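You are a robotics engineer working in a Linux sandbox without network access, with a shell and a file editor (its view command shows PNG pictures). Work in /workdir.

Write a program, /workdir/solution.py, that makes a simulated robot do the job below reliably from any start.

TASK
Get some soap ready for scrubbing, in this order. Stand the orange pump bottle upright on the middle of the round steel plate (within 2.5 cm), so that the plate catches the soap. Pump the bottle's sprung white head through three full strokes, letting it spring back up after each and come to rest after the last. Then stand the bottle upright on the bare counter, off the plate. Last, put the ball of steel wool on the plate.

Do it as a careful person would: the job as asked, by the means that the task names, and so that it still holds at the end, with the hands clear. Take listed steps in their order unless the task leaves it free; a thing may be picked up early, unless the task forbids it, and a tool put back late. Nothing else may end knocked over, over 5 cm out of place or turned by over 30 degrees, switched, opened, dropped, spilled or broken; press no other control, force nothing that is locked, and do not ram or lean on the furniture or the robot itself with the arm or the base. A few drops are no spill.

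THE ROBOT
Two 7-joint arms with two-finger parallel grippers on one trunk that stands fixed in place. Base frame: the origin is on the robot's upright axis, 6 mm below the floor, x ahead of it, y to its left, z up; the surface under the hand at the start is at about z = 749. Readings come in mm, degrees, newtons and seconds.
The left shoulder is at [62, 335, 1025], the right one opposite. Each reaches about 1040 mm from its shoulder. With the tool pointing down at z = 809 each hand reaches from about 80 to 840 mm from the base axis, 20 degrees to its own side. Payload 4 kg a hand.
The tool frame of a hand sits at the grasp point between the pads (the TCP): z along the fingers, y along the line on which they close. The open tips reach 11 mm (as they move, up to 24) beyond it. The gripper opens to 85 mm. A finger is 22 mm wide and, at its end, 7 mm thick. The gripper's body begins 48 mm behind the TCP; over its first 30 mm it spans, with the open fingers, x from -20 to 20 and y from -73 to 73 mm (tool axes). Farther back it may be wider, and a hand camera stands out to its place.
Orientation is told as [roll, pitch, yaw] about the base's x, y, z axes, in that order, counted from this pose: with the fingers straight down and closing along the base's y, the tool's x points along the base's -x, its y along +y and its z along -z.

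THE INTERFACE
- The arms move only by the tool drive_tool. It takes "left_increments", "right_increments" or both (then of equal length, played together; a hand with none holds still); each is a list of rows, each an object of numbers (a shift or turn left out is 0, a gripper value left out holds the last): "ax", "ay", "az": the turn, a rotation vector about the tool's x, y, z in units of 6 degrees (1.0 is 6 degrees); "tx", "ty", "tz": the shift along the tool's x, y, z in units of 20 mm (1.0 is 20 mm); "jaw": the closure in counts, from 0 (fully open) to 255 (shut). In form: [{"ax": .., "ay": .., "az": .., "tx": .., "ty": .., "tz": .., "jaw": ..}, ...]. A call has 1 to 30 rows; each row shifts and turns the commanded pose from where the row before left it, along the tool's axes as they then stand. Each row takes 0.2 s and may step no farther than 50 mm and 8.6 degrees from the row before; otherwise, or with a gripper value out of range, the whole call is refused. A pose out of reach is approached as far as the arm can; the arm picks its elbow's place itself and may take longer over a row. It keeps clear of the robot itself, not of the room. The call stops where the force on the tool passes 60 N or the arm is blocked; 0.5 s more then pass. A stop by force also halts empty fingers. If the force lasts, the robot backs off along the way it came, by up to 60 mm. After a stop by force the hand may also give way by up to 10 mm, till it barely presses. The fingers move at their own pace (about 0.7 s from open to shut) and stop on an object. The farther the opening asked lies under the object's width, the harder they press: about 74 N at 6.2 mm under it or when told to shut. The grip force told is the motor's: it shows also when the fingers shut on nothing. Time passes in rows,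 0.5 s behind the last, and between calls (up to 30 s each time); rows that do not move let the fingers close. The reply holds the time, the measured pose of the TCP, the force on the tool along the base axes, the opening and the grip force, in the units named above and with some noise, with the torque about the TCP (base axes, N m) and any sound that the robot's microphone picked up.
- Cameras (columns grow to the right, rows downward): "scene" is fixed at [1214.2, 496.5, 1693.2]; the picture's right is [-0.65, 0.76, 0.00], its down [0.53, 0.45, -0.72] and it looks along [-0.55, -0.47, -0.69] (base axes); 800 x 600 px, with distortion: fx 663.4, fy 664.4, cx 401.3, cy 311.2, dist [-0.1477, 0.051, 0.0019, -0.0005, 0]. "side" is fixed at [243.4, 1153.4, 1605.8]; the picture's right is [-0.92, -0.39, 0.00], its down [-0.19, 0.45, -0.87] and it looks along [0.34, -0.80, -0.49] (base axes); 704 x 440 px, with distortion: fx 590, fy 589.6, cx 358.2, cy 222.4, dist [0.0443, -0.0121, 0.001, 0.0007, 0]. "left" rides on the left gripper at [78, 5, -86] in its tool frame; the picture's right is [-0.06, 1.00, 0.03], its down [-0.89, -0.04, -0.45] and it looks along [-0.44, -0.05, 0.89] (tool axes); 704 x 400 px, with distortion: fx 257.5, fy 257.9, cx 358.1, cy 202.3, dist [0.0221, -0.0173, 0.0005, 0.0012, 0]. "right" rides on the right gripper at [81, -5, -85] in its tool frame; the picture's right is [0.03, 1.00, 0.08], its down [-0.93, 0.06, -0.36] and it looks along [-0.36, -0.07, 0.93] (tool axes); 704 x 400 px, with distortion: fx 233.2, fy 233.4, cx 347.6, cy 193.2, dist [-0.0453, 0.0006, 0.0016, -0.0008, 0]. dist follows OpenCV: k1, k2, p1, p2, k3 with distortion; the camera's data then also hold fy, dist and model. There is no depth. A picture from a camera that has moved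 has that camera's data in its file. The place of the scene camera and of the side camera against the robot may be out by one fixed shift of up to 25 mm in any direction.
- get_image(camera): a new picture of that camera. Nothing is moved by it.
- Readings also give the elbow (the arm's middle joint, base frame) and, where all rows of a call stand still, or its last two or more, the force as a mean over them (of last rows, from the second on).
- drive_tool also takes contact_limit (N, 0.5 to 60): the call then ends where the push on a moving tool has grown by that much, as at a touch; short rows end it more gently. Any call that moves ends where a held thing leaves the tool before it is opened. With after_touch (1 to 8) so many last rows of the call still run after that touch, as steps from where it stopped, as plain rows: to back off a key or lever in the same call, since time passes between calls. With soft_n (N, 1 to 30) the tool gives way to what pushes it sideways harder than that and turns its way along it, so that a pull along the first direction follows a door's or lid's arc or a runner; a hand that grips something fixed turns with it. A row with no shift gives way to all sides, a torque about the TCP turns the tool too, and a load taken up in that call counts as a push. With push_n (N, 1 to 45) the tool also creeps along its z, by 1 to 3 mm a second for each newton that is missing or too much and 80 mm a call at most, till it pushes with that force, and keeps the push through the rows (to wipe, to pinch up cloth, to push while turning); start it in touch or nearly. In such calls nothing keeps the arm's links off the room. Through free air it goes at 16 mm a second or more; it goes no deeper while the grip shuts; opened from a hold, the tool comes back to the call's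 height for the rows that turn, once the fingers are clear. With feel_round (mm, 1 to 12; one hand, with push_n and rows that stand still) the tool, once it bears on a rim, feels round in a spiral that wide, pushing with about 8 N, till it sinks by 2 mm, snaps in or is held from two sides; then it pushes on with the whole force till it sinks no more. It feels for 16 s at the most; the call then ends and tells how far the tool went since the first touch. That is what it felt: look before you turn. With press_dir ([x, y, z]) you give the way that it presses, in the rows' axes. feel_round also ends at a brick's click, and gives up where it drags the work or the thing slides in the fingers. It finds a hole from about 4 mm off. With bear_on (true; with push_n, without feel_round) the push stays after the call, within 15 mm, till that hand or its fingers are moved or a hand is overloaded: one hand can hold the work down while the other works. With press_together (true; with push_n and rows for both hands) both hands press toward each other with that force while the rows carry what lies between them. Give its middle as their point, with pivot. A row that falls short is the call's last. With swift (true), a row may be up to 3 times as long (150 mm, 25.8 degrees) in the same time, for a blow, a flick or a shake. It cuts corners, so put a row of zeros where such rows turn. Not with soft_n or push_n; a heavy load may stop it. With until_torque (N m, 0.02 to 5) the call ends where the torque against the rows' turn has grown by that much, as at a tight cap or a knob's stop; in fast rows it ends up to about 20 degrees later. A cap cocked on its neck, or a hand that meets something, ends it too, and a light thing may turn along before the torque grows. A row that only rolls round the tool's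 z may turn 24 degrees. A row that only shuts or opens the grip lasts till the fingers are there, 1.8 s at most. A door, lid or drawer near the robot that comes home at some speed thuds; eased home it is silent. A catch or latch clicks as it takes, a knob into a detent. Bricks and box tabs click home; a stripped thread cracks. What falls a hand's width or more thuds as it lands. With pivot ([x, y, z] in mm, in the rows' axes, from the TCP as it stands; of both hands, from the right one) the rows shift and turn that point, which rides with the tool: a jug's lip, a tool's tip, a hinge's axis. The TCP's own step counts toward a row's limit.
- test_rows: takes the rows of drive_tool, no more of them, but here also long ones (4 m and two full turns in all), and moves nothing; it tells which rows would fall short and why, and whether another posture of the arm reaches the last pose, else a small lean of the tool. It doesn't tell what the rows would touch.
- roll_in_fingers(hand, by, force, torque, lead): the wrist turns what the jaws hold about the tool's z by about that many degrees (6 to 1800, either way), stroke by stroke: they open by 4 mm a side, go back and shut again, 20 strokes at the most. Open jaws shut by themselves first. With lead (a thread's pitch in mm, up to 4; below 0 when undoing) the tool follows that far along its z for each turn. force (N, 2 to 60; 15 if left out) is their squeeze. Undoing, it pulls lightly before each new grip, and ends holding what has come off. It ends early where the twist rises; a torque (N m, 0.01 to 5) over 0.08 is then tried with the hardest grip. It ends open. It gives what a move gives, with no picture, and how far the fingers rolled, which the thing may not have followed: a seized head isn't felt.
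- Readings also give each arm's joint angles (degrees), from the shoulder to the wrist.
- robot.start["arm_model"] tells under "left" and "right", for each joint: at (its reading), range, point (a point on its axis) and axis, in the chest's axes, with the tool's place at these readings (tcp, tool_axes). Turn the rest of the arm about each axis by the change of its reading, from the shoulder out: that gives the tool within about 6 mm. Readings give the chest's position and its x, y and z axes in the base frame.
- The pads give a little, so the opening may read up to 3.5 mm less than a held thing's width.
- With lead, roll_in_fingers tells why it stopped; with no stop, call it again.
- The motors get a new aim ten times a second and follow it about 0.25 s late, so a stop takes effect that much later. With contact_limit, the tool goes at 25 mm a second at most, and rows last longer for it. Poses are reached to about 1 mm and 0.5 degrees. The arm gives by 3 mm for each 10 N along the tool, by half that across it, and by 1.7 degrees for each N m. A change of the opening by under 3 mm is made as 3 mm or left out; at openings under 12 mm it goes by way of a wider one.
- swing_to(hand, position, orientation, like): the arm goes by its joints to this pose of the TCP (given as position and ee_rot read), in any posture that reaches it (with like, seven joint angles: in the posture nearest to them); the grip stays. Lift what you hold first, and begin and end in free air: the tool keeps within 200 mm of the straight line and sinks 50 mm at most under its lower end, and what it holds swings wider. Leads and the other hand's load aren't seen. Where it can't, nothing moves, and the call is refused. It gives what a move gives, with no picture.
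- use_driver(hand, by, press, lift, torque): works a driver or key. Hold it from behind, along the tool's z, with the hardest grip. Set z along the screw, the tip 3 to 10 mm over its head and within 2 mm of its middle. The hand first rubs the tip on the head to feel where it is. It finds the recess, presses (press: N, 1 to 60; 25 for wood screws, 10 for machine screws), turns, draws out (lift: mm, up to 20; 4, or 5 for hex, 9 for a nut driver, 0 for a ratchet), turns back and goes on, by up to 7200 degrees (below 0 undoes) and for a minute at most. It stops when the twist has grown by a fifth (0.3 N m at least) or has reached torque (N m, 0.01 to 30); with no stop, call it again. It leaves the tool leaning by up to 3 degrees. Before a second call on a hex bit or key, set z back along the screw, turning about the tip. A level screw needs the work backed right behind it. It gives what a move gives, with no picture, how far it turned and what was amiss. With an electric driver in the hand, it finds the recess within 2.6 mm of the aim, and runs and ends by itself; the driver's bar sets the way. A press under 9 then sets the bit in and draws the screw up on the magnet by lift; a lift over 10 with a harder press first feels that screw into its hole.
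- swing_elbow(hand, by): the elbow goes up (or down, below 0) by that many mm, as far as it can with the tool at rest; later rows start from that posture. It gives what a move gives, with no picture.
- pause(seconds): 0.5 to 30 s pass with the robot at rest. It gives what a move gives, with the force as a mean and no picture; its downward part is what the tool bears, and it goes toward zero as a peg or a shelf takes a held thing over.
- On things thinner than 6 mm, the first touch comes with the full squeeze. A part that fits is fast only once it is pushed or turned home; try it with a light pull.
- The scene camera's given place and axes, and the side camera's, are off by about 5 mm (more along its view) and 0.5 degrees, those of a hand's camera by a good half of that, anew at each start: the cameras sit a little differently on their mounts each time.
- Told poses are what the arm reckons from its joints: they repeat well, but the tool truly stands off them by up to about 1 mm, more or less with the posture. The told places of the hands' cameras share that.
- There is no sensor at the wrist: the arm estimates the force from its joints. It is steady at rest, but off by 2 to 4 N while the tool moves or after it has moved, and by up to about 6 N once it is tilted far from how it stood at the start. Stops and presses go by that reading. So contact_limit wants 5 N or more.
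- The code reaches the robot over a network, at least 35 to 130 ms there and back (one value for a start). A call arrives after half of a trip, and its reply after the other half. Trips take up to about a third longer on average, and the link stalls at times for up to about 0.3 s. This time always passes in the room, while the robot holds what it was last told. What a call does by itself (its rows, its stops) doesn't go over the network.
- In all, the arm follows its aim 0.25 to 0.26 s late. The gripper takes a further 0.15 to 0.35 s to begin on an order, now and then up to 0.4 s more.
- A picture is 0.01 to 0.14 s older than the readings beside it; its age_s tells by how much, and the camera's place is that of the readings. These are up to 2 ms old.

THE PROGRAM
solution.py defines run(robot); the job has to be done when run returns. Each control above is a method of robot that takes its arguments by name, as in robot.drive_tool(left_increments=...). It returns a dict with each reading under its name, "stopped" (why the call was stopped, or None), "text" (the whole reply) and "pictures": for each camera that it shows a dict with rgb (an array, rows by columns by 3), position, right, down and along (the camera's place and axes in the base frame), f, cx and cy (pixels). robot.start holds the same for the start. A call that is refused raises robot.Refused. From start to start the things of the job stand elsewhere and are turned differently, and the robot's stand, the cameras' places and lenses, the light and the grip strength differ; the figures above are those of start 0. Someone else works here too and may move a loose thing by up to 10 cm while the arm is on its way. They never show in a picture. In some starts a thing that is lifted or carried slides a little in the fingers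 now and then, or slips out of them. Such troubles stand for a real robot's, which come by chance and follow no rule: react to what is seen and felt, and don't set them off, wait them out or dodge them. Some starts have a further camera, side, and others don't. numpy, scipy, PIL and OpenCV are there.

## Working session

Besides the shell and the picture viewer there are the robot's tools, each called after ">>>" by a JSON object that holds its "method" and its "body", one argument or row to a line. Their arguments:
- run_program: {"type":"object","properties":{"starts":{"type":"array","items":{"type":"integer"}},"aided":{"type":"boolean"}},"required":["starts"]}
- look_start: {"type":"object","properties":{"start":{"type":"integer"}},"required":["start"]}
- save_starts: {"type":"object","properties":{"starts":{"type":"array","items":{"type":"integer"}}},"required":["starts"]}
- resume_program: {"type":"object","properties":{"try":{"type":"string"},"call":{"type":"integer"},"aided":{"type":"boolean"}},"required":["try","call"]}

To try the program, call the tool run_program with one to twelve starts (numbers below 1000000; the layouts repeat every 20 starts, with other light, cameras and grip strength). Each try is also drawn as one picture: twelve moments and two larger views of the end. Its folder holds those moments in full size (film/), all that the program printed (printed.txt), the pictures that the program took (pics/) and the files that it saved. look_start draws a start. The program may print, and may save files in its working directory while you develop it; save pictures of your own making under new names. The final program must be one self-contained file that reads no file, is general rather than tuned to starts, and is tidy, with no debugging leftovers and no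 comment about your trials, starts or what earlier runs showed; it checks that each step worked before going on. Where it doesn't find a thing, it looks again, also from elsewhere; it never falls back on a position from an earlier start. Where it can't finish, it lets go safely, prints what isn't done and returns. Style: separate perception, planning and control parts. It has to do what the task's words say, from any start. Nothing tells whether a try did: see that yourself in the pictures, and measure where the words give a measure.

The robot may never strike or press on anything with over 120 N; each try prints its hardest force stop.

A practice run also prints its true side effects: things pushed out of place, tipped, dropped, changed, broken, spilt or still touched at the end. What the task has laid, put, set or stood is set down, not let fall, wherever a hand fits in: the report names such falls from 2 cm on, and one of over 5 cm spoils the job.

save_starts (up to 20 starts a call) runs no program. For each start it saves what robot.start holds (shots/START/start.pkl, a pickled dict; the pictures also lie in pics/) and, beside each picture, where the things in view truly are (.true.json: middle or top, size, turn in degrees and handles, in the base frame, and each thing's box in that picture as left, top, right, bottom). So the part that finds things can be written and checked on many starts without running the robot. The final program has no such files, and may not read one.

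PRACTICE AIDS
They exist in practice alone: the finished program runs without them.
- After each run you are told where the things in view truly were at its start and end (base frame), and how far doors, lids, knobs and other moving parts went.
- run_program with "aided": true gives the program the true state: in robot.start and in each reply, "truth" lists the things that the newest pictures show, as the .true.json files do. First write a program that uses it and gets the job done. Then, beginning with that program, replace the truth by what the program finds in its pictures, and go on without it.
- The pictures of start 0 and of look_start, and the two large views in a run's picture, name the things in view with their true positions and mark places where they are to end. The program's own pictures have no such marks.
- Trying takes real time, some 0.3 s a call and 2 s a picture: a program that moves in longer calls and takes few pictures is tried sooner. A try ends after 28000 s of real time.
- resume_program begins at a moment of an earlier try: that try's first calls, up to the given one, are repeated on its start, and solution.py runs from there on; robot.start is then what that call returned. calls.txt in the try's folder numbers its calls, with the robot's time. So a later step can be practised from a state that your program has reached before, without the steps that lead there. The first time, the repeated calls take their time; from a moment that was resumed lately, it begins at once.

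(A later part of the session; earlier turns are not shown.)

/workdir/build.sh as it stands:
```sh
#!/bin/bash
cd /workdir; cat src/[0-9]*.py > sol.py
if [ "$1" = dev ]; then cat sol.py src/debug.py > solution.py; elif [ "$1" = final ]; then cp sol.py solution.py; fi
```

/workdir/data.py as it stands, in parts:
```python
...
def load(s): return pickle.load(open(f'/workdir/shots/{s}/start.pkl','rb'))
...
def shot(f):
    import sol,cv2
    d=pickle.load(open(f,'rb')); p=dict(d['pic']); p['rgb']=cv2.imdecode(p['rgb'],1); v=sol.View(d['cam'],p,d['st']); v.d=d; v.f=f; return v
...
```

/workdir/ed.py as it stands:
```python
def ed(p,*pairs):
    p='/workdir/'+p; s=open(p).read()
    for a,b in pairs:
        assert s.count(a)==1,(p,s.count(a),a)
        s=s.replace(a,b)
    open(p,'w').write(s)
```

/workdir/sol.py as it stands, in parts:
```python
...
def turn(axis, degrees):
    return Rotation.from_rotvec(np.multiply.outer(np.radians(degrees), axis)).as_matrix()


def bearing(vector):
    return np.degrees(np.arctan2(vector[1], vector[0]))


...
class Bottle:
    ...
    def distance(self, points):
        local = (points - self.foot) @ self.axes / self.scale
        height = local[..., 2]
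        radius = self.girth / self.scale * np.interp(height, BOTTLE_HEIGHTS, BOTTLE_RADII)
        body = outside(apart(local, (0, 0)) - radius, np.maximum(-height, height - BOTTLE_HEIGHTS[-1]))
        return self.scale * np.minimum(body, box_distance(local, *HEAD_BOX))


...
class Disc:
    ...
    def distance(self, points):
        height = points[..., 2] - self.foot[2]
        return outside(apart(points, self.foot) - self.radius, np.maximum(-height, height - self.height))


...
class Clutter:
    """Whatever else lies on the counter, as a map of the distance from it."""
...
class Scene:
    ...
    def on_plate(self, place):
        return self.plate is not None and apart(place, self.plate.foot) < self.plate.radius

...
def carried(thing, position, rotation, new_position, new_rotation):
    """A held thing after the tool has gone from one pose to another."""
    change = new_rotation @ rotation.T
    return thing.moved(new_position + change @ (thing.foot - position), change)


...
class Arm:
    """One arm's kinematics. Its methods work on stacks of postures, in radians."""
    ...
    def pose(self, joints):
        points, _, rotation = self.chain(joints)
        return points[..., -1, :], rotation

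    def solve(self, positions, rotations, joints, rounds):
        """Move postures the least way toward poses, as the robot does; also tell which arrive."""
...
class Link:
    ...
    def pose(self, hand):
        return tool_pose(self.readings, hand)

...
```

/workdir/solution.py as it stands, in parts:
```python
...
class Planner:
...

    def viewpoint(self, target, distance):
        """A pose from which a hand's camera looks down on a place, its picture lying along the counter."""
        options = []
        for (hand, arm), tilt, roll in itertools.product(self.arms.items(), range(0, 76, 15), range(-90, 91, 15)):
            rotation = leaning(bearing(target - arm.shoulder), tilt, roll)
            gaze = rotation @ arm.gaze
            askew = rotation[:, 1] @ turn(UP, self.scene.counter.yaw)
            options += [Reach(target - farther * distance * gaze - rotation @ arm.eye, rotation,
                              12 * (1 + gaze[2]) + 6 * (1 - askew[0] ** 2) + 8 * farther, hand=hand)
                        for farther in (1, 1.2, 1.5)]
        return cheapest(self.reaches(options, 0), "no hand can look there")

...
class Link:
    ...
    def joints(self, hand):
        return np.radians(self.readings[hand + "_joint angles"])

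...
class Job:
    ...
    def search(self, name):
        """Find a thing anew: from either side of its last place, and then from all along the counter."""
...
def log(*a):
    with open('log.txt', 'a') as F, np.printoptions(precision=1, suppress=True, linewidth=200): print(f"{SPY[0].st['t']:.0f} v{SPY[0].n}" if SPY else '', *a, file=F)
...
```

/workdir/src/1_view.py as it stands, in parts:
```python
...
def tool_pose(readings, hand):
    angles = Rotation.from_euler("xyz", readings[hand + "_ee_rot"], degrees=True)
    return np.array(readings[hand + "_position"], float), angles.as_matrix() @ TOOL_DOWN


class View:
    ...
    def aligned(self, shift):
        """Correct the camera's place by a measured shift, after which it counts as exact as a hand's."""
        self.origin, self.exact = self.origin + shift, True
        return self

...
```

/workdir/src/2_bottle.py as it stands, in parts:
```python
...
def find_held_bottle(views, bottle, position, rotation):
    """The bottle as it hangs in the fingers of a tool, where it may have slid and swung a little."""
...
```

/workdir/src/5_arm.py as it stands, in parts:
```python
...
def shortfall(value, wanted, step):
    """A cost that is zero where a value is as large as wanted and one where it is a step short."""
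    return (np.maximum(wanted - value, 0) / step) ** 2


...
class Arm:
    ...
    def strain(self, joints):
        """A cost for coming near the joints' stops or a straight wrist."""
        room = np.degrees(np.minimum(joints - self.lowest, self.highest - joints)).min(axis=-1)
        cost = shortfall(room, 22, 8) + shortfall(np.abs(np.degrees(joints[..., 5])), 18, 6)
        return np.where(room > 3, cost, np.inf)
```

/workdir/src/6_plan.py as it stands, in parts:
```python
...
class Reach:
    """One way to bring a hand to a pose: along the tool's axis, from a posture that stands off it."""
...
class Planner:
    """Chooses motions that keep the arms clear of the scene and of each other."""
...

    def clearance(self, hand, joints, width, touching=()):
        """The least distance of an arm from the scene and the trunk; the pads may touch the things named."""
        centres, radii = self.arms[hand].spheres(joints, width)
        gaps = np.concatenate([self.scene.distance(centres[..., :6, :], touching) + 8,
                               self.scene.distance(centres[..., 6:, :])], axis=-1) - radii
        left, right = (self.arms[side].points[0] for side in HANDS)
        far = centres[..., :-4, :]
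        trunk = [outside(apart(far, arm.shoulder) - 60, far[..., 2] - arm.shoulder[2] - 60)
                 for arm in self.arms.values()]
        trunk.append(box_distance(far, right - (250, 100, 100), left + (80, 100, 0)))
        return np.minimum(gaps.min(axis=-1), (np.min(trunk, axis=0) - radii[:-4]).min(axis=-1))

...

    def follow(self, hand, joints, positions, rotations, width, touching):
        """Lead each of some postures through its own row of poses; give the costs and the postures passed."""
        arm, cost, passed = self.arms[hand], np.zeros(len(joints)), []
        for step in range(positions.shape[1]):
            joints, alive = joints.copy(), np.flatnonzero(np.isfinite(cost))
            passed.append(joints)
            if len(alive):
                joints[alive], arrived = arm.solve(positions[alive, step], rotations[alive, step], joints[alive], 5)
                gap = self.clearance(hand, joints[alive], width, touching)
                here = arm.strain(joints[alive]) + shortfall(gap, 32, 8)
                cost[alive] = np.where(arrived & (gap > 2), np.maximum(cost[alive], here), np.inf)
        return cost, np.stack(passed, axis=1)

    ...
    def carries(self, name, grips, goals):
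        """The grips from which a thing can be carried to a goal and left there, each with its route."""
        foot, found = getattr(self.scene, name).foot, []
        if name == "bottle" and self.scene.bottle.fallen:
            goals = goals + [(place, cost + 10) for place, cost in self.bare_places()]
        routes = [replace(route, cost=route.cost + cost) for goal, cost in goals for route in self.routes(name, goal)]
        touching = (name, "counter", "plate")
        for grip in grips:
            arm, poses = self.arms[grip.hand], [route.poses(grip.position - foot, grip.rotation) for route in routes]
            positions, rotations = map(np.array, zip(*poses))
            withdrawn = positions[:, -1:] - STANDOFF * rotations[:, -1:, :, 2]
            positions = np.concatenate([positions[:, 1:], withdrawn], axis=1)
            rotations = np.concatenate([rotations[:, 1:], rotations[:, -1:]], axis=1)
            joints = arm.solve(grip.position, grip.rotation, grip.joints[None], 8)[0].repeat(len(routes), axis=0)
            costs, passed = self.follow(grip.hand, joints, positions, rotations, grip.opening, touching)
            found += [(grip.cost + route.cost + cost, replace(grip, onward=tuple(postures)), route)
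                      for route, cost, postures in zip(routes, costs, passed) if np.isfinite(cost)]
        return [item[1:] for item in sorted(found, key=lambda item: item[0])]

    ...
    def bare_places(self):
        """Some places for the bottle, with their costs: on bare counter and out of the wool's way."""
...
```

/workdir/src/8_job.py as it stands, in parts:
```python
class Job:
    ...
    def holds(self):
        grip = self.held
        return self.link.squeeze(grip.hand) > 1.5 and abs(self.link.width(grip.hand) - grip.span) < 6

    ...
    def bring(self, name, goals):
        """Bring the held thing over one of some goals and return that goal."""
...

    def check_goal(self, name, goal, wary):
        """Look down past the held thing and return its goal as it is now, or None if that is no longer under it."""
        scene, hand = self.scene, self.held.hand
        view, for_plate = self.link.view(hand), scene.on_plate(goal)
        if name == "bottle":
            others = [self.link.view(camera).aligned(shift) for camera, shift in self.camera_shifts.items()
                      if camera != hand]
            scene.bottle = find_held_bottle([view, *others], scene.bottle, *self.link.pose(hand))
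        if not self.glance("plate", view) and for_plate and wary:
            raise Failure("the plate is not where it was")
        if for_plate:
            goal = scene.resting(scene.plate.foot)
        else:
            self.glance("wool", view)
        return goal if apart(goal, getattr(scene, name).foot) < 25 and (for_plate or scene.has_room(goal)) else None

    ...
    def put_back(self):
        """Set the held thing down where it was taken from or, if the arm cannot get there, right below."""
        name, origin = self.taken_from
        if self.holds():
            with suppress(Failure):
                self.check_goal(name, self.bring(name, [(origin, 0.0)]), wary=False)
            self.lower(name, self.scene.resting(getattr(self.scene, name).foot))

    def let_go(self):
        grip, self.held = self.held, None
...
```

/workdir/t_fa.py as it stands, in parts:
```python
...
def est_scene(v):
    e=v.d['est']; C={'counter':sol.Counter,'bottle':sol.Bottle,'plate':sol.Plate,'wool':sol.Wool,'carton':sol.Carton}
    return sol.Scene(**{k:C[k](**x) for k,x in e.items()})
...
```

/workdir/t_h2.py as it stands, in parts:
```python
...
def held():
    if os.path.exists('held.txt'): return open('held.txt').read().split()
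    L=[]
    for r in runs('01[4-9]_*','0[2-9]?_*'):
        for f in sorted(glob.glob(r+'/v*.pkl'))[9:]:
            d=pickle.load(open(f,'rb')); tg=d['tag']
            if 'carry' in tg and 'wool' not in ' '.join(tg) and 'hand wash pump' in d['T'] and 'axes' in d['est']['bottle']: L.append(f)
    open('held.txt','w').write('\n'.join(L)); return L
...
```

```bash
cd /workdir && export OMP_NUM_THREADS=1 && cat > t_tmp.py <<'E'
from t_h2 import *; from t_fa import est_scene; import sys
st=load(11); arms={h:sol.Arm(h,st) for h in sol.HANDS}
v=shot('/workdir/runs/029_start211/v031.pkl'); S=est_scene(v); S.clutter=sol.Clutter(S.counter,3,np.full((3,3),500.)); r=v.d['st']; p,R=sol.tool_pose(r,'left'); b=S.bottle
for up,sw in ((0,0),(7,-9),(40,0),(40,-9),(40,9)):
    p2,R2=p+up*sol.UP,sol.turn(R[:,1],sw)@R; S.bottle=sol.carried(b,p,R,p2,R2)
    J={h:np.radians(r[h+'_joint angles']) for h in sol.HANDS}; J['left']=arms['left'].solve(p2,R2,J['left'][None],8)[0][0]
    P=sol.Planner(arms,S,J,{'left':21,'right':0}); g=sol.Reach(p2,R2,0,62,21,'left',J['left'])
    c=P.carries('bottle',[g],P.bare_places()); print(up,sw,len(c),c and (c[0][1].feet[-1],round(sol.bearing(c[0][1].turns[-1][:,0]))))
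E
python3 t_tmp.py; python3 - <<'E'
from ed import ed
ed('src/6_plan.py',
('''    def clearance(self, hand, joints, width, touching=()):
        """The least distance of an arm from the scene and the trunk; the pads may touch the things named."""''',
'''    def clearance(self, hand, joints, width, touching=(), held=()):
        """The least distance of an arm from the trunk and all things that it doesn't hold; the pads may touch some."""'''),
('''centres[..., :6, :], touching) + 8,
                               self.scene.distance(centres[..., 6:, :])]''','''centres[..., :6, :], touching + held) + 8,
                               self.scene.distance(centres[..., 6:, :], held)]'''),
("rotations, width, touching):","rotations, width, touching, held=()):"),
("joints[alive], width, touching)","joints[alive], width, touching, held)"),
('''        touching = (name, "counter", "plate")\n''','''        touching = ("counter", "plate")\n'''),
("rotations, grip.opening, touching)","rotations, grip.opening, touching, (name,))"))
ed('src/8_job.py',
('''    def check_goal(self, name, goal, wary):
        """Look down past the held thing and return its goal as it is now, or None if that is no longer under it."""
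        scene, hand = self.scene, self.held.hand
        view, for_plate = self.link.view(hand), scene.on_plate(goal)
        if name == "bottle":
            others = [self.link.view(camera).aligned(shift) for camera, shift in self.camera_shifts.items()
                      if camera != hand]
            scene.bottle = find_held_bottle([view, *others], scene.bottle, *self.link.pose(hand))
''','''    def look_at_held(self, name):
        """Return the holding hand's view. For the bottle, all cameras tell how it now hangs in the fingers."""
        hand = self.held.hand
        if name != "bottle":
            return self.link.view(hand)
        views = {camera: self.link.view(camera).aligned(shift) for camera, shift in self.camera_shifts.items()}
        self.scene.bottle = find_held_bottle(views.values(), self.scene.bottle, *self.link.pose(hand))
        return views[hand]

    def check_goal(self, name, goal, wary):
        """Look down past the held thing and return its goal as it is now, or None if that is no longer under it."""
        scene = self.scene
        view, for_plate = self.look_at_held(name), scene.on_plate(goal)
'''),
('''                self.check_goal(name, self.bring(name, [(origin, 0.0)]), wary=False)
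            self.lower''','''                self.bring(name, [(origin, 0.0)])
        if self.holds():
            self.look_at_held(name)
            self.lower'''))
E
./build.sh dev; awk 'length>120' src/[0-9]*.py; python3 t_tmp.py
```

```text
0 0 25 (array([679.06, -74.67, 715.57]), 0)
7 -9 0 []
40 0 25 (array([679.06, -74.67, 715.57]), 0)
40 -9 0 []
40 9 17 (array([679.06, -74.67, 715.57]), 0)
0 0 25 (array([679.06, -74.67, 715.57]), 0)
7 -9 0 []
40 0 25 (array([679.06, -74.67, 715.57]), 0)
40 -9 0 []
40 9 17 (array([679.06, -74.67, 715.57]), 0)
```

```bash
cd /workdir && export OMP_NUM_THREADS=1 && python3 - <<'E'
import re,glob,numpy as np
for k in ('pick','press','probe','viewpoint'):
    A=[]
    for f in glob.glob('runs/02[2-9]_*/log.txt'):
        for l in open(f):
            m=re.search(k+r' \w+ tilt (\d+) cost \S+ span \d+ \[(.*?)\]',l)
            if m: A.append(float(m[2].split()[3]))
    print(k,len(A),np.percentile(A,[0,5,10,25,50]))
from ed import ed
ed('src/5_arm.py',
('''near the joints' stops or a straight wrist."""''','''near the joints' stops, a straight elbow or a straight wrist."""'''),
('''        cost = shortfall(room, 22, 8) + shortfall(np.abs(np.degrees(joints[..., 5])), 18, 6)
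''','''        bends = np.abs(np.degrees(joints))
        cost = shortfall(room, 22, 8) + shortfall(bends[..., 3], 40, 15) + shortfall(bends[..., 5], 18, 6)
'''))
E
./build.sh final; python3 -m pyflakes solution.py 2>&1 | head -3; python3 -c "import solution"; wc solution.py; grep -n -i -E "debug|truth|pickle|open\(" solution.py; cp solution.py final_v2.py
```

```text
pick 171 [14. 28. 33. 40. 51.]
press 39 [21.  23.  31.8 36.  43. ]
probe 54 [23.   30.   35.   50.75 93.  ]
viewpoint 363 [18.  25.1 31.2 44.  62. ]
python3.13: No module named pyflakes
 1717 10011 85979 solution.py
```

>>> {"method": "run_program", "body": {
  "starts": [7000,7001,7003,7004,7006,7008,7009,7010,7013,7014]
}}

```text
start 7000: the program ran to its end; ended at 261 s after 173 calls; force stops 0; side effects: none; picture: runs/030_start7000/film.png
truly, at the start (base frame, mm): hand wash bottle middle [387.0, -227.0, 809.0], turned -39.0 degrees; steel side plate middle [681.0, -195.0, 756.0], turned 94.0 degrees; hand wash pump middle [374.0, -243.0, 898.0], slid to -0.0 (shut 0.0, open 15.0); utility counter top [756.0, -43.0, 749.0], turned 133.0 degrees; steel scourer middle [800.0, 202.0, 765.0]; yard door bolt middle [291.0, -516.0, 1012.0], slid to 0.0 (shut 0.0, open 46.0); lantern charging cradle plug middle [595.0, -480.0, 917.0], turned -137.0 degrees; lantern charger wall switch middle [646.0, -425.0, 921.0], turned to -11.0 degrees (shut -11.0, open 11.0); lantern charging cradle middle [525.0, -309.0, 763.0], turned -137.0 degrees; lantern charging cradle cord middle [576.0, -445.0, 792.0]
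truly, at the end (base frame, mm): hand wash bottle middle [440.0, -201.0, 809.0], turned -38.0 degrees; steel side plate middle [681.0, -195.0, 756.0], turned 94.0 degrees; hand wash pump middle [428.0, -216.0, 898.0], slid to -0.0 (shut 0.0, open 15.0); utility counter top [756.0, -43.0, 749.0], turned 133.0 degrees; steel scourer middle [680.0, -196.0, 769.0]; yard door bolt middle [291.0, -516.0, 1012.0], slid to 0.0 (shut 0.0, open 46.0)
truly, parts that move: hand wash pump slides from 0 (shut) to 15 (open) mm: -0 at the start, -0 to 14.8 on the way, -0 at the end; yard door bolt slides from 0 (shut) to 46 (open) mm: 0 at the start, 0 to 0 on the way, 0 at the end; lantern charger wall switch turns from -11 (shut) to 11 (open) degrees: -11 at the start, -11 to -11 on the way, -11 at the end; bag clip arm turns from 0 (shut) to 60 (open) degrees: -0 at the start, -0 to -0 on the way, -0 at the end; top utility drawer slides from 0 (shut) to 295 (open) mm: 33 at the start, 33 to 33 on the way, 33 at the end; bag clip arm turns from 0 (shut) to 60 (open) degrees: -0 at the start, -0 to -0 on the way, -0 at the end; bag clip arm turns from 0 (shut) to 60 (open) degrees: -0 at the start, -0 to -0 on the way, -0 at the end
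Done: find the things
Done: feel the counter's height
Done: stand the bottle on the plate
Done: pump three full strokes
Done: stand the bottle on the bare counter
Done: put the steel wool on the plate
Done: check the result

start 7001: the program ran to its end; ended at 254 s after 186 calls; force stops 0; side effects: none; picture: runs/030_start7001/film.png
truly, at the start (base frame, mm): hand wash bottle middle [548.0, -170.0, 835.0], turned -112.0 degrees; steel side plate middle [758.0, -307.0, 775.0], turned 79.0 degrees; hand wash pump middle [526.0, -161.0, 937.0], slid to -0.0 (shut 0.0, open 17.0); utility counter top [781.0, -74.0, 767.0], turned 133.0 degrees; steel scourer middle [902.0, 30.0, 785.0]; lantern charger wall switch middle [654.0, -512.0, 942.0], turned to -11.0 degrees (shut -11.0, open 11.0); lantern charging cradle middle [515.0, -378.0, 781.0], turned -137.0 degrees; lantern charging cradle plug middle [596.0, -574.0, 938.0], turned -137.0 degrees; lantern charging cradle cord middle [574.0, -538.0, 806.0]
truly, at the end (base frame, mm): hand wash bottle middle [523.0, -158.0, 835.0], turned -86.0 degrees; steel side plate middle [758.0, -306.0, 775.0], turned 79.0 degrees; hand wash pump middle [500.0, -159.0, 937.0], slid to -0.0 (shut 0.0, open 17.0); utility counter top [781.0, -74.0, 767.0], turned 133.0 degrees; steel scourer middle [756.0, -304.0, 789.0]; yard door bolt middle [247.0, -615.0, 1036.0], slid to 0.0 (shut 0.0, open 53.0)
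truly, parts that move: hand wash pump slides from 0 (shut) to 17 (open) mm: -0 at the start, -0 to 16.9 on the way, -0 at the end; lantern charger wall switch turns from -11 (shut) to 11 (open) degrees: -11 at the start, -11 to -11 on the way, -11 at the end; yard door bolt slides from 0 (shut) to 53 (open) mm: 0 at the start, 0 to 0 on the way, 0 at the end; laundry cupboard door turns from 0 (shut) to 105 (open) degrees: 0 at the start, 0 to 0 on the way, 0 at the end; top utility drawer slides from 0 (shut) to 338 (open) mm: 0 at the start, 0 to 0 on the way, 0 at the end
Done: find the things
Done: feel the counter's height
Done: stand the bottle on the plate
Done: pump three full strokes
Done: stand the bottle on the bare counter
Done: put the steel wool on the plate
Done: check the result

start 7003: the program ran to its end; ended at 252 s after 173 calls; force stops 0; side effects: none; picture: runs/030_start7003/film.png
truly, at the start (base frame, mm): hand wash bottle middle [591.0, 159.0, 943.0], turned -81.0 degrees; steel side plate middle [467.0, 358.0, 883.0], turned 94.0 degrees; hand wash pump middle [568.0, 155.0, 1045.0], slid to -0.0 (shut 0.0, open 17.0); utility counter top [600.0, 428.0, 875.0], turned 174.0 degrees; steel scourer middle [432.0, 585.0, 893.0]; yard door bolt middle [559.0, -329.0, 1183.0], slid to 0.0 (shut 0.0, open 53.0); yard door middle [424.0, -733.0, 901.0], turned to 98.0 degrees (shut 0.0, open 100.0)
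truly, at the end (base frame, mm): hand wash bottle middle [500.0, 182.0, 943.0], turned -81.0 degrees; steel side plate middle [468.0, 358.0, 883.0], turned 94.0 degrees; hand wash pump middle [477.0, 179.0, 1045.0], slid to -0.0 (shut 0.0, open 17.0); utility counter top [600.0, 428.0, 875.0], turned 174.0 degrees; steel scourer middle [462.0, 355.0, 897.0]; yard door bolt middle [559.0, -329.0, 1183.0], slid to 0.0 (shut 0.0, open 53.0)
truly, parts that move: hand wash pump slides from 0 (shut) to 17 (open) mm: -0 at the start, -0 to 16.9 on the way, -0 at the end; yard door bolt slides from 0 (shut) to 53 (open) mm: 0 at the start, 0 to 0 on the way, 0 at the end; yard door turns from 0 (shut) to 100 (open) degrees: 98 at the start, 98 to 98 on the way, 98 at the end; lantern charger wall switch turns from -11 (shut) to 11 (open) degrees: -11 at the start, -11 to -11 on the way, -11 at the end; top utility drawer slides from 0 (shut) to 337 (open) mm: 0 at the start, 0 to 0 on the way, 0 at the end
Done: find the things
Done: feel the counter's height
Done: stand the bottle on the plate
Done: pump three full strokes
Done: stand the bottle on the bare counter
Done: put the steel wool on the plate
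Done: check the result

start 7004: the program ran to its end; ended at 264 s after 178 calls; force stops 0; side effects: none; picture: runs/030_start7004/film.png
truly, at the start (base frame, mm): hand wash bottle middle [702.0, -89.0, 824.0], turned 32.0 degrees; steel side plate middle [591.0, 62.0, 771.0], turned 43.0 degrees; hand wash pump middle [713.0, -107.0, 914.0], slid to -0.0 (shut 0.0, open 15.0); utility counter top [734.0, 45.0, 763.0], turned 140.0 degrees; steel scourer middle [785.0, 224.0, 780.0]; lantern charger wall switch middle [670.0, -353.0, 942.0], turned to -11.0 degrees (shut -11.0, open 11.0); yard door bolt middle [324.0, -489.0, 1037.0], slid to 0.0 (shut 0.0, open 47.0); lantern charging cradle plug middle [626.0, -414.0, 937.0], turned -130.0 degrees; lantern charging cradle middle [533.0, -251.0, 778.0], turned -130.0 degrees; checked towel middle [462.0, 607.0, 1061.0], its own corners [[571.0, 532.0, 936.0], [378.0, 702.0, 929.0], [347.0, 673.0, 927.0], [552.0, 518.0, 923.0]], 9% lying open; lantern charging cradle cord middle [602.0, -381.0, 809.0]
truly, at the end (base frame, mm): hand wash bottle middle [509.0, -84.0, 824.0], turned 23.0 degrees; steel side plate middle [591.0, 62.0, 771.0], turned 43.0 degrees; hand wash pump middle [518.0, -103.0, 914.0], slid to -0.0 (shut 0.0, open 15.0); utility counter top [734.0, 45.0, 763.0], turned 140.0 degrees; steel scourer middle [592.0, 56.0, 783.0]; yard door bolt middle [324.0, -489.0, 1037.0], slid to 0.0 (shut 0.0, open 47.0)
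truly, parts that move: hand wash pump slides from 0 (shut) to 15 (open) mm: -0 at the start, -0 to 15 on the way, -0 at the end; lantern charger wall switch turns from -11 (shut) to 11 (open) degrees: -11 at the start, -11 to -11 on the way, -11 at the end; yard door bolt slides from 0 (shut) to 47 (open) mm: 0 at the start, 0 to 0 on the way, 0 at the end; top utility drawer slides from 0 (shut) to 300 (open) mm: 0 at the start, 0 to 0 on the way, 0 at the end
Done: find the things
Done: feel the counter's height
Done: stand the bottle on the plate
Done: pump three full strokes
Done: stand the bottle on the bare counter
Done: put the steel wool on the plate
Done: check the result

start 7006: the program ran to its end; ended at 241 s after 164 calls; force stops 0; side effects: none; picture: runs/030_start7006/film.png
truly, at the start (base frame, mm): hand wash bottle middle [510.0, -89.0, 880.0], turned 97.0 degrees; steel side plate middle [663.0, 163.0, 821.0], turned -143.0 degrees; hand wash pump middle [532.0, -86.0, 980.0], slid to -0.0 (shut 0.0, open 17.0); utility counter top [764.0, 75.0, 813.0], turned 140.0 degrees; steel scourer middle [921.0, 222.0, 831.0]; lantern charging cradle middle [543.0, -252.0, 829.0], turned -130.0 degrees; yard door bolt middle [312.0, -515.0, 1105.0], slid to 0.0 (shut 0.0, open 52.0)
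truly, at the end (base frame, mm): hand wash bottle middle [544.0, 19.0, 880.0], turned 97.0 degrees; steel side plate middle [663.0, 163.0, 821.0], turned -143.0 degrees; hand wash pump middle [567.0, 22.0, 980.0], slid to -0.0 (shut 0.0, open 17.0); utility counter top [764.0, 75.0, 813.0], turned 140.0 degrees; steel scourer middle [661.0, 166.0, 835.0]; yard door bolt middle [312.0, -515.0, 1105.0], slid to 0.0 (shut 0.0, open 52.0)
truly, parts that move: hand wash pump slides from 0 (shut) to 17 (open) mm: -0 at the start, -0 to 16.5 on the way, -0 at the end; yard door bolt slides from 0 (shut) to 52 (open) mm: 0 at the start, 0 to 0 on the way, 0 at the end; lantern charger wall switch turns from -11 (shut) to 11 (open) degrees: -11 at the start, -11 to -11 on the way, -11 at the end; top utility drawer slides from 0 (shut) to 331 (open) mm: 28.9 at the start, 28.9 to 28.9 on the way, 28.9 at the end
Done: find the things
Done: feel the counter's height
Done: stand the bottle on the plate
Done: pump three full strokes
Done: stand the bottle on the bare counter
Done: put the steel wool on the plate
Done: check the result

start 7008: the program ran to its end; ended at 278 s after 183 calls; force stops 0; side effects: none; picture: runs/030_start7008/film.png
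truly, at the start (base frame, mm): hand wash bottle middle [375.0, -242.0, 824.0], turned 107.0 degrees; steel side plate middle [732.0, -179.0, 769.0], turned 109.0 degrees; hand wash pump middle [395.0, -235.0, 916.0], slid to -0.0 (shut 0.0, open 15.0); utility counter top [775.0, -15.0, 762.0], turned 133.0 degrees; steel scourer middle [699.0, 87.0, 779.0]; yard door bolt middle [301.0, -507.0, 1030.0], slid to 0.0 (shut 0.0, open 48.0); lantern charging cradle plug middle [613.0, -466.0, 933.0], turned -137.0 degrees; lantern charger wall switch middle [665.0, -410.0, 937.0], turned to -11.0 degrees (shut -11.0, open 11.0); lantern charging cradle middle [539.0, -290.0, 777.0], turned -137.0 degrees; lantern charging cradle cord middle [593.0, -430.0, 805.0]; washing powder box middle [916.0, 35.0, 876.0], turned -136.0 degrees
truly, at the end (base frame, mm): hand wash bottle middle [438.0, -189.0, 824.0], turned 106.0 degrees; steel side plate middle [727.0, -179.0, 769.0], turned 109.0 degrees; hand wash pump middle [458.0, -183.0, 916.0], slid to -0.0 (shut 0.0, open 15.0); utility counter top [775.0, -15.0, 762.0], turned 133.0 degrees; steel scourer middle [726.0, -178.0, 782.0]; checked towel middle [565.0, 582.0, 1049.0], its own corners [[670.0, 493.0, 920.0], [490.0, 683.0, 908.0], [461.0, 668.0, 921.0], [645.0, 484.0, 911.0]], 9% lying open; yard door bolt middle [301.0, -507.0, 1030.0], slid to 0.0 (shut 0.0, open 48.0)
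truly, parts that move: hand wash pump slides from 0 (shut) to 15 (open) mm: -0 at the start, -0 to 15.2 on the way, -0 at the end; yard door bolt slides from 0 (shut) to 48 (open) mm: 0 at the start, 0 to 0 on the way, 0 at the end; lantern charger wall switch turns from -11 (shut) to 11 (open) degrees: -11 at the start, -11 to -11 on the way, -11 at the end; top utility drawer slides from 0 (shut) to 304 (open) mm: 0 at the start, 0 to 0 on the way, 0 at the end
Done: find the things
Done: feel the counter's height
Done: stand the bottle on the plate
Done: pump three full strokes
Done: stand the bottle on the bare counter
Done: put the steel wool on the plate
Done: check the result

start 7009: the program ran to its end; ended at 254 s after 171 calls; force stops 0; side effects: none; picture: runs/030_start7009/film.png
truly, at the start (base frame, mm): hand wash bottle middle [710.0, 241.0, 842.0], turned -101.0 degrees; steel side plate middle [396.0, 402.0, 784.0], turned 167.0 degrees; hand wash pump middle [688.0, 245.0, 942.0], slid to -0.0 (shut 0.0, open 16.0); utility counter top [550.0, 472.0, 776.0], turned 176.0 degrees; steel scourer middle [550.0, 660.0, 794.0]; yard door bolt middle [531.0, -267.0, 1048.0], slid to 0.0 (shut 0.0, open 51.0); lantern charging cradle middle [563.0, 79.0, 791.0], turned -94.0 degrees; lantern charging cradle plug middle [751.0, -6.0, 949.0], turned -94.0 degrees; lantern charger wall switch middle [750.0, 76.0, 953.0], turned to -11.0 degrees (shut -11.0, open 11.0); lantern charging cradle cord middle [710.0, 6.0, 817.0]; washing powder box middle [651.0, 529.0, 892.0], turned -149.0 degrees
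truly, at the end (base frame, mm): hand wash bottle middle [517.0, 272.0, 842.0], turned -152.0 degrees; steel side plate middle [397.0, 402.0, 784.0], turned 167.0 degrees; hand wash pump middle [506.0, 292.0, 942.0], slid to -0.0 (shut 0.0, open 16.0); utility counter top [550.0, 472.0, 776.0], turned 176.0 degrees; steel scourer middle [398.0, 398.0, 798.0]; yard door bolt middle [531.0, -267.0, 1048.0], slid to 0.0 (shut 0.0, open 51.0)
truly, parts that move: hand wash pump slides from 0 (shut) to 16 (open) mm: -0 at the start, -0 to 16.4 on the way, -0 at the end; yard door bolt slides from 0 (shut) to 51 (open) mm: 0 at the start, 0 to 0 on the way, 0 at the end; lantern charger wall switch turns from -11 (shut) to 11 (open) degrees: -11 at the start, -11 to -11 on the way, -11 at the end; laundry cupboard door turns from 0 (shut) to 105 (open) degrees: 0 at the start, 0 to 0 on the way, 0 at the end; bag clip arm turns from 0 (shut) to 60 (open) degrees: -0 at the start, -0 to -0 on the way, -0 at the end; bag clip arm turns from 0 (shut) to 60 (open) degrees: -0 at the start, -0 to -0 on the way, -0 at the end; bag clip arm turns from 0 (shut) to 60 (open) degrees: -0 at the start, -0 to -0 on the way, -0 at the end; top utility drawer slides from 0 (shut) to 329 (open) mm: 54.5 at the start, 54.5 to 54.5 on the way, 54.5 at the end
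Done: find the things
Done: feel the counter's height
Done: stand the bottle on the plate
Done: pump three full strokes
Done: stand the bottle on the bare counter
Done: put the steel wool on the plate
Done: check the result

start 7010: the program ran to its end; ended at 243 s after 177 calls; force stops 0; side effects: none; picture: runs/030_start7010/film.png
truly, at the start (base frame, mm): hand wash bottle middle [553.0, -101.0, 936.0], turned 78.0 degrees; steel side plate middle [729.0, -2.0, 877.0], turned 134.0 degrees; hand wash pump middle [575.0, -106.0, 1037.0], slid to -0.0 (shut 0.0, open 17.0); utility counter top [789.0, -68.0, 868.0], turned 137.0 degrees; steel scourer middle [959.0, 66.0, 887.0]; lantern charging cradle middle [552.0, -387.0, 885.0], turned -133.0 degrees; lantern charger wall switch middle [698.0, -508.0, 1067.0], turned to -11.0 degrees (shut -11.0, open 11.0)
truly, at the end (base frame, mm): hand wash bottle middle [628.0, -147.0, 936.0], turned 78.0 degrees; steel side plate middle [729.0, -1.0, 877.0], turned 134.0 degrees; hand wash pump middle [651.0, -152.0, 1037.0], slid to -0.0 (shut 0.0, open 17.0); utility counter top [789.0, -68.0, 868.0], turned 137.0 degrees; steel scourer middle [727.0, -1.0, 891.0]; yard door bolt middle [307.0, -641.0, 1173.0], slid to 0.0 (shut 0.0, open 52.0); lantern charging cradle plug middle [646.0, -574.0, 1062.0], turned -133.0 degrees; lantern charging cradle middle [552.0, -387.0, 885.0], turned -133.0 degrees; lantern charger wall switch middle [698.0, -508.0, 1067.0], turned to -11.0 degrees (shut -11.0, open 11.0); lantern charging cradle cord middle [621.0, -535.0, 919.0]; checked towel middle [516.0, 568.0, 1201.0], its own corners [[635.0, 476.0, 1057.0], [426.0, 678.0, 1048.0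], [392.0, 652.0, 1059.0], [608.0, 467.0, 1051.0]], 9% lying open
truly, parts that move: hand wash pump slides from 0 (shut) to 17 (open) mm: -0 at the start, -0 to 16.7 on the way, -0 at the end; lantern charger wall switch turns from -11 (shut) to 11 (open) degrees: -11 at the start, -11 to -11 on the way, -11 at the end; yard door bolt slides from 0 (shut) to 52 (open) mm: 0 at the start, 0 to 0 on the way, 0 at the end; top utility drawer slides from 0 (shut) to 333 (open) mm: 0 at the start, 0 to 0 on the way, 0 at the end
Done: find the things
Done: feel the counter's height
Done: stand the bottle on the plate
Done: pump three full strokes
Done: stand the bottle on the bare counter
Done: put the steel wool on the plate
Done: check the result

start 7013: the program ran to its end; ended at 271 s after 189 calls; force stops 0; side effects: none; picture: runs/030_start7013/film.png
truly, at the start (base frame, mm): hand wash bottle middle [363.0, -215.0, 770.0], turned -98.0 degrees; steel side plate middle [643.0, 25.0, 716.0], turned 28.0 degrees; hand wash pump middle [343.0, -212.0, 862.0], slid to -0.0 (shut 0.0, open 15.0); utility counter top [761.0, 63.0, 708.0], turned 139.0 degrees; steel scourer middle [793.0, 173.0, 725.0]; yard door bolt middle [334.0, -470.0, 958.0], slid to 0.0 (shut 0.0, open 47.0); lantern charging cradle plug middle [642.0, -401.0, 867.0], turned -131.0 degrees; lantern charger wall switch middle [688.0, -340.0, 871.0], turned to -11.0 degrees (shut -11.0, open 11.0); lantern charging cradle middle [552.0, -233.0, 722.0], turned -131.0 degrees; lantern charging cradle cord middle [619.0, -370.0, 746.0]; checked towel middle [497.0, 638.0, 966.0], its own corners [[609.0, 558.0, 838.0], [412.0, 730.0, 825.0], [380.0, 712.0,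 839.0], [585.0, 548.0, 827.0]], 9% lying open
truly, at the end (base frame, mm): hand wash bottle middle [497.0, -95.0, 770.0], turned -174.0 degrees; steel side plate middle [641.0, 25.0, 716.0], turned 28.0 degrees; hand wash pump middle [495.0, -74.0, 862.0], slid to -0.0 (shut 0.0, open 15.0); utility counter top [761.0, 63.0, 708.0], turned 139.0 degrees; steel scourer middle [640.0, 24.0, 729.0]
truly, parts that move: hand wash pump slides from 0 (shut) to 15 (open) mm: -0 at the start, -0 to 15.2 on the way, -0 at the end; yard door bolt slides from 0 (shut) to 47 (open) mm: 0 at the start, 0 to 0 on the way, 0 at the end; lantern charger wall switch turns from -11 (shut) to 11 (open) degrees: -11 at the start, -11 to -11 on the way, -11 at the end; laundry cupboard door turns from 0 (shut) to 105 (open) degrees: 0 at the start, 0 to 0 on the way, 0 at the end; top utility drawer slides from 0 (shut) to 304 (open) mm: 0 at the start, 0 to 0 on the way, 0 at the end
Done: find the things
Done: feel the counter's height
Done: stand the bottle on the plate
Done: pump three full strokes
Done: stand the bottle on the bare counter
Done: put the steel wool on the plate
Done: check the result

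start 7014: the program ran to its end; ended at 240 s after 167 calls; force stops 0; side effects: none; picture: runs/030_start7014/film.png
truly, at the start (base frame, mm): hand wash bottle middle [400.0, 200.0, 820.0], turned 15.0 degrees; steel side plate middle [460.0, 431.0, 761.0], turned 14.0 degrees; hand wash pump middle [406.0, 178.0, 921.0], slid to -0.0 (shut 0.0, open 17.0); utility counter top [577.0, 468.0, 753.0], turned 176.0 degrees; steel scourer middle [514.0, 661.0, 771.0]; washing powder box middle [644.0, 561.0, 866.0], turned -81.0 degrees; yard door bolt middle [565.0, -280.0, 1018.0], slid to 0.0 (shut 0.0, open 52.0); lantern charging cradle middle [594.0, 71.0, 767.0], turned -94.0 degrees; lantern charging cradle plug middle [785.0, -14.0, 921.0], turned -94.0 degrees; lantern charger wall switch middle [783.0, 69.0, 926.0], turned to -11.0 degrees (shut -11.0, open 11.0); clothes peg middle [502.0, 847.0, 761.0], turned 150.0 degrees
truly, at the end (base frame, mm): hand wash bottle middle [603.0, 324.0, 820.0], turned 15.0 degrees; steel side plate middle [460.0, 431.0, 761.0], turned 14.0 degrees; hand wash pump middle [609.0, 302.0, 921.0], slid to -0.0 (shut 0.0, open 17.0); utility counter top [577.0, 468.0, 753.0], turned 176.0 degrees; steel scourer middle [464.0, 432.0, 775.0]; yard door bolt middle [565.0, -280.0, 1018.0], slid to 0.0 (shut 0.0, open 52.0)
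truly, parts that move: hand wash pump slides from 0 (shut) to 17 (open) mm: -0 at the start, -0 to 16.6 on the way, -0 at the end; yard door bolt slides from 0 (shut) to 52 (open) mm: 0 at the start, 0 to 0 on the way, 0 at the end; lantern charger wall switch turns from -11 (shut) to 11 (open) degrees: -11 at the start, -11 to -11 on the way, -11 at the end; laundry cupboard door turns from 0 (shut) to 105 (open) degrees: 0 at the start, 0 to 0 on the way, 0 at the end; bag clip arm turns from 0 (shut) to 60 (open) degrees: -0 at the start, -0 to -0 on the way, -0 at the end; top utility drawer slides from 0 (shut) to 333 (open) mm: 62.3 at the start, 62.3 to 62.3 on the way, 62.3 at the end; bag clip arm turns from 0 (shut) to 60 (open) degrees: -0 at the start, -0 to -0 on the way, -0 at the end; bag clip arm turns from 0 (shut) to 60 (open) degrees: -0 at the start, -0 to -0 on the way, -0 at the end
Done: find the things
Done: feel the counter's height
Done: stand the bottle on the plate
Done: pump three full strokes
Done: stand the bottle on the bare counter
Done: put the steel wool on the plate
Done: check the result
```

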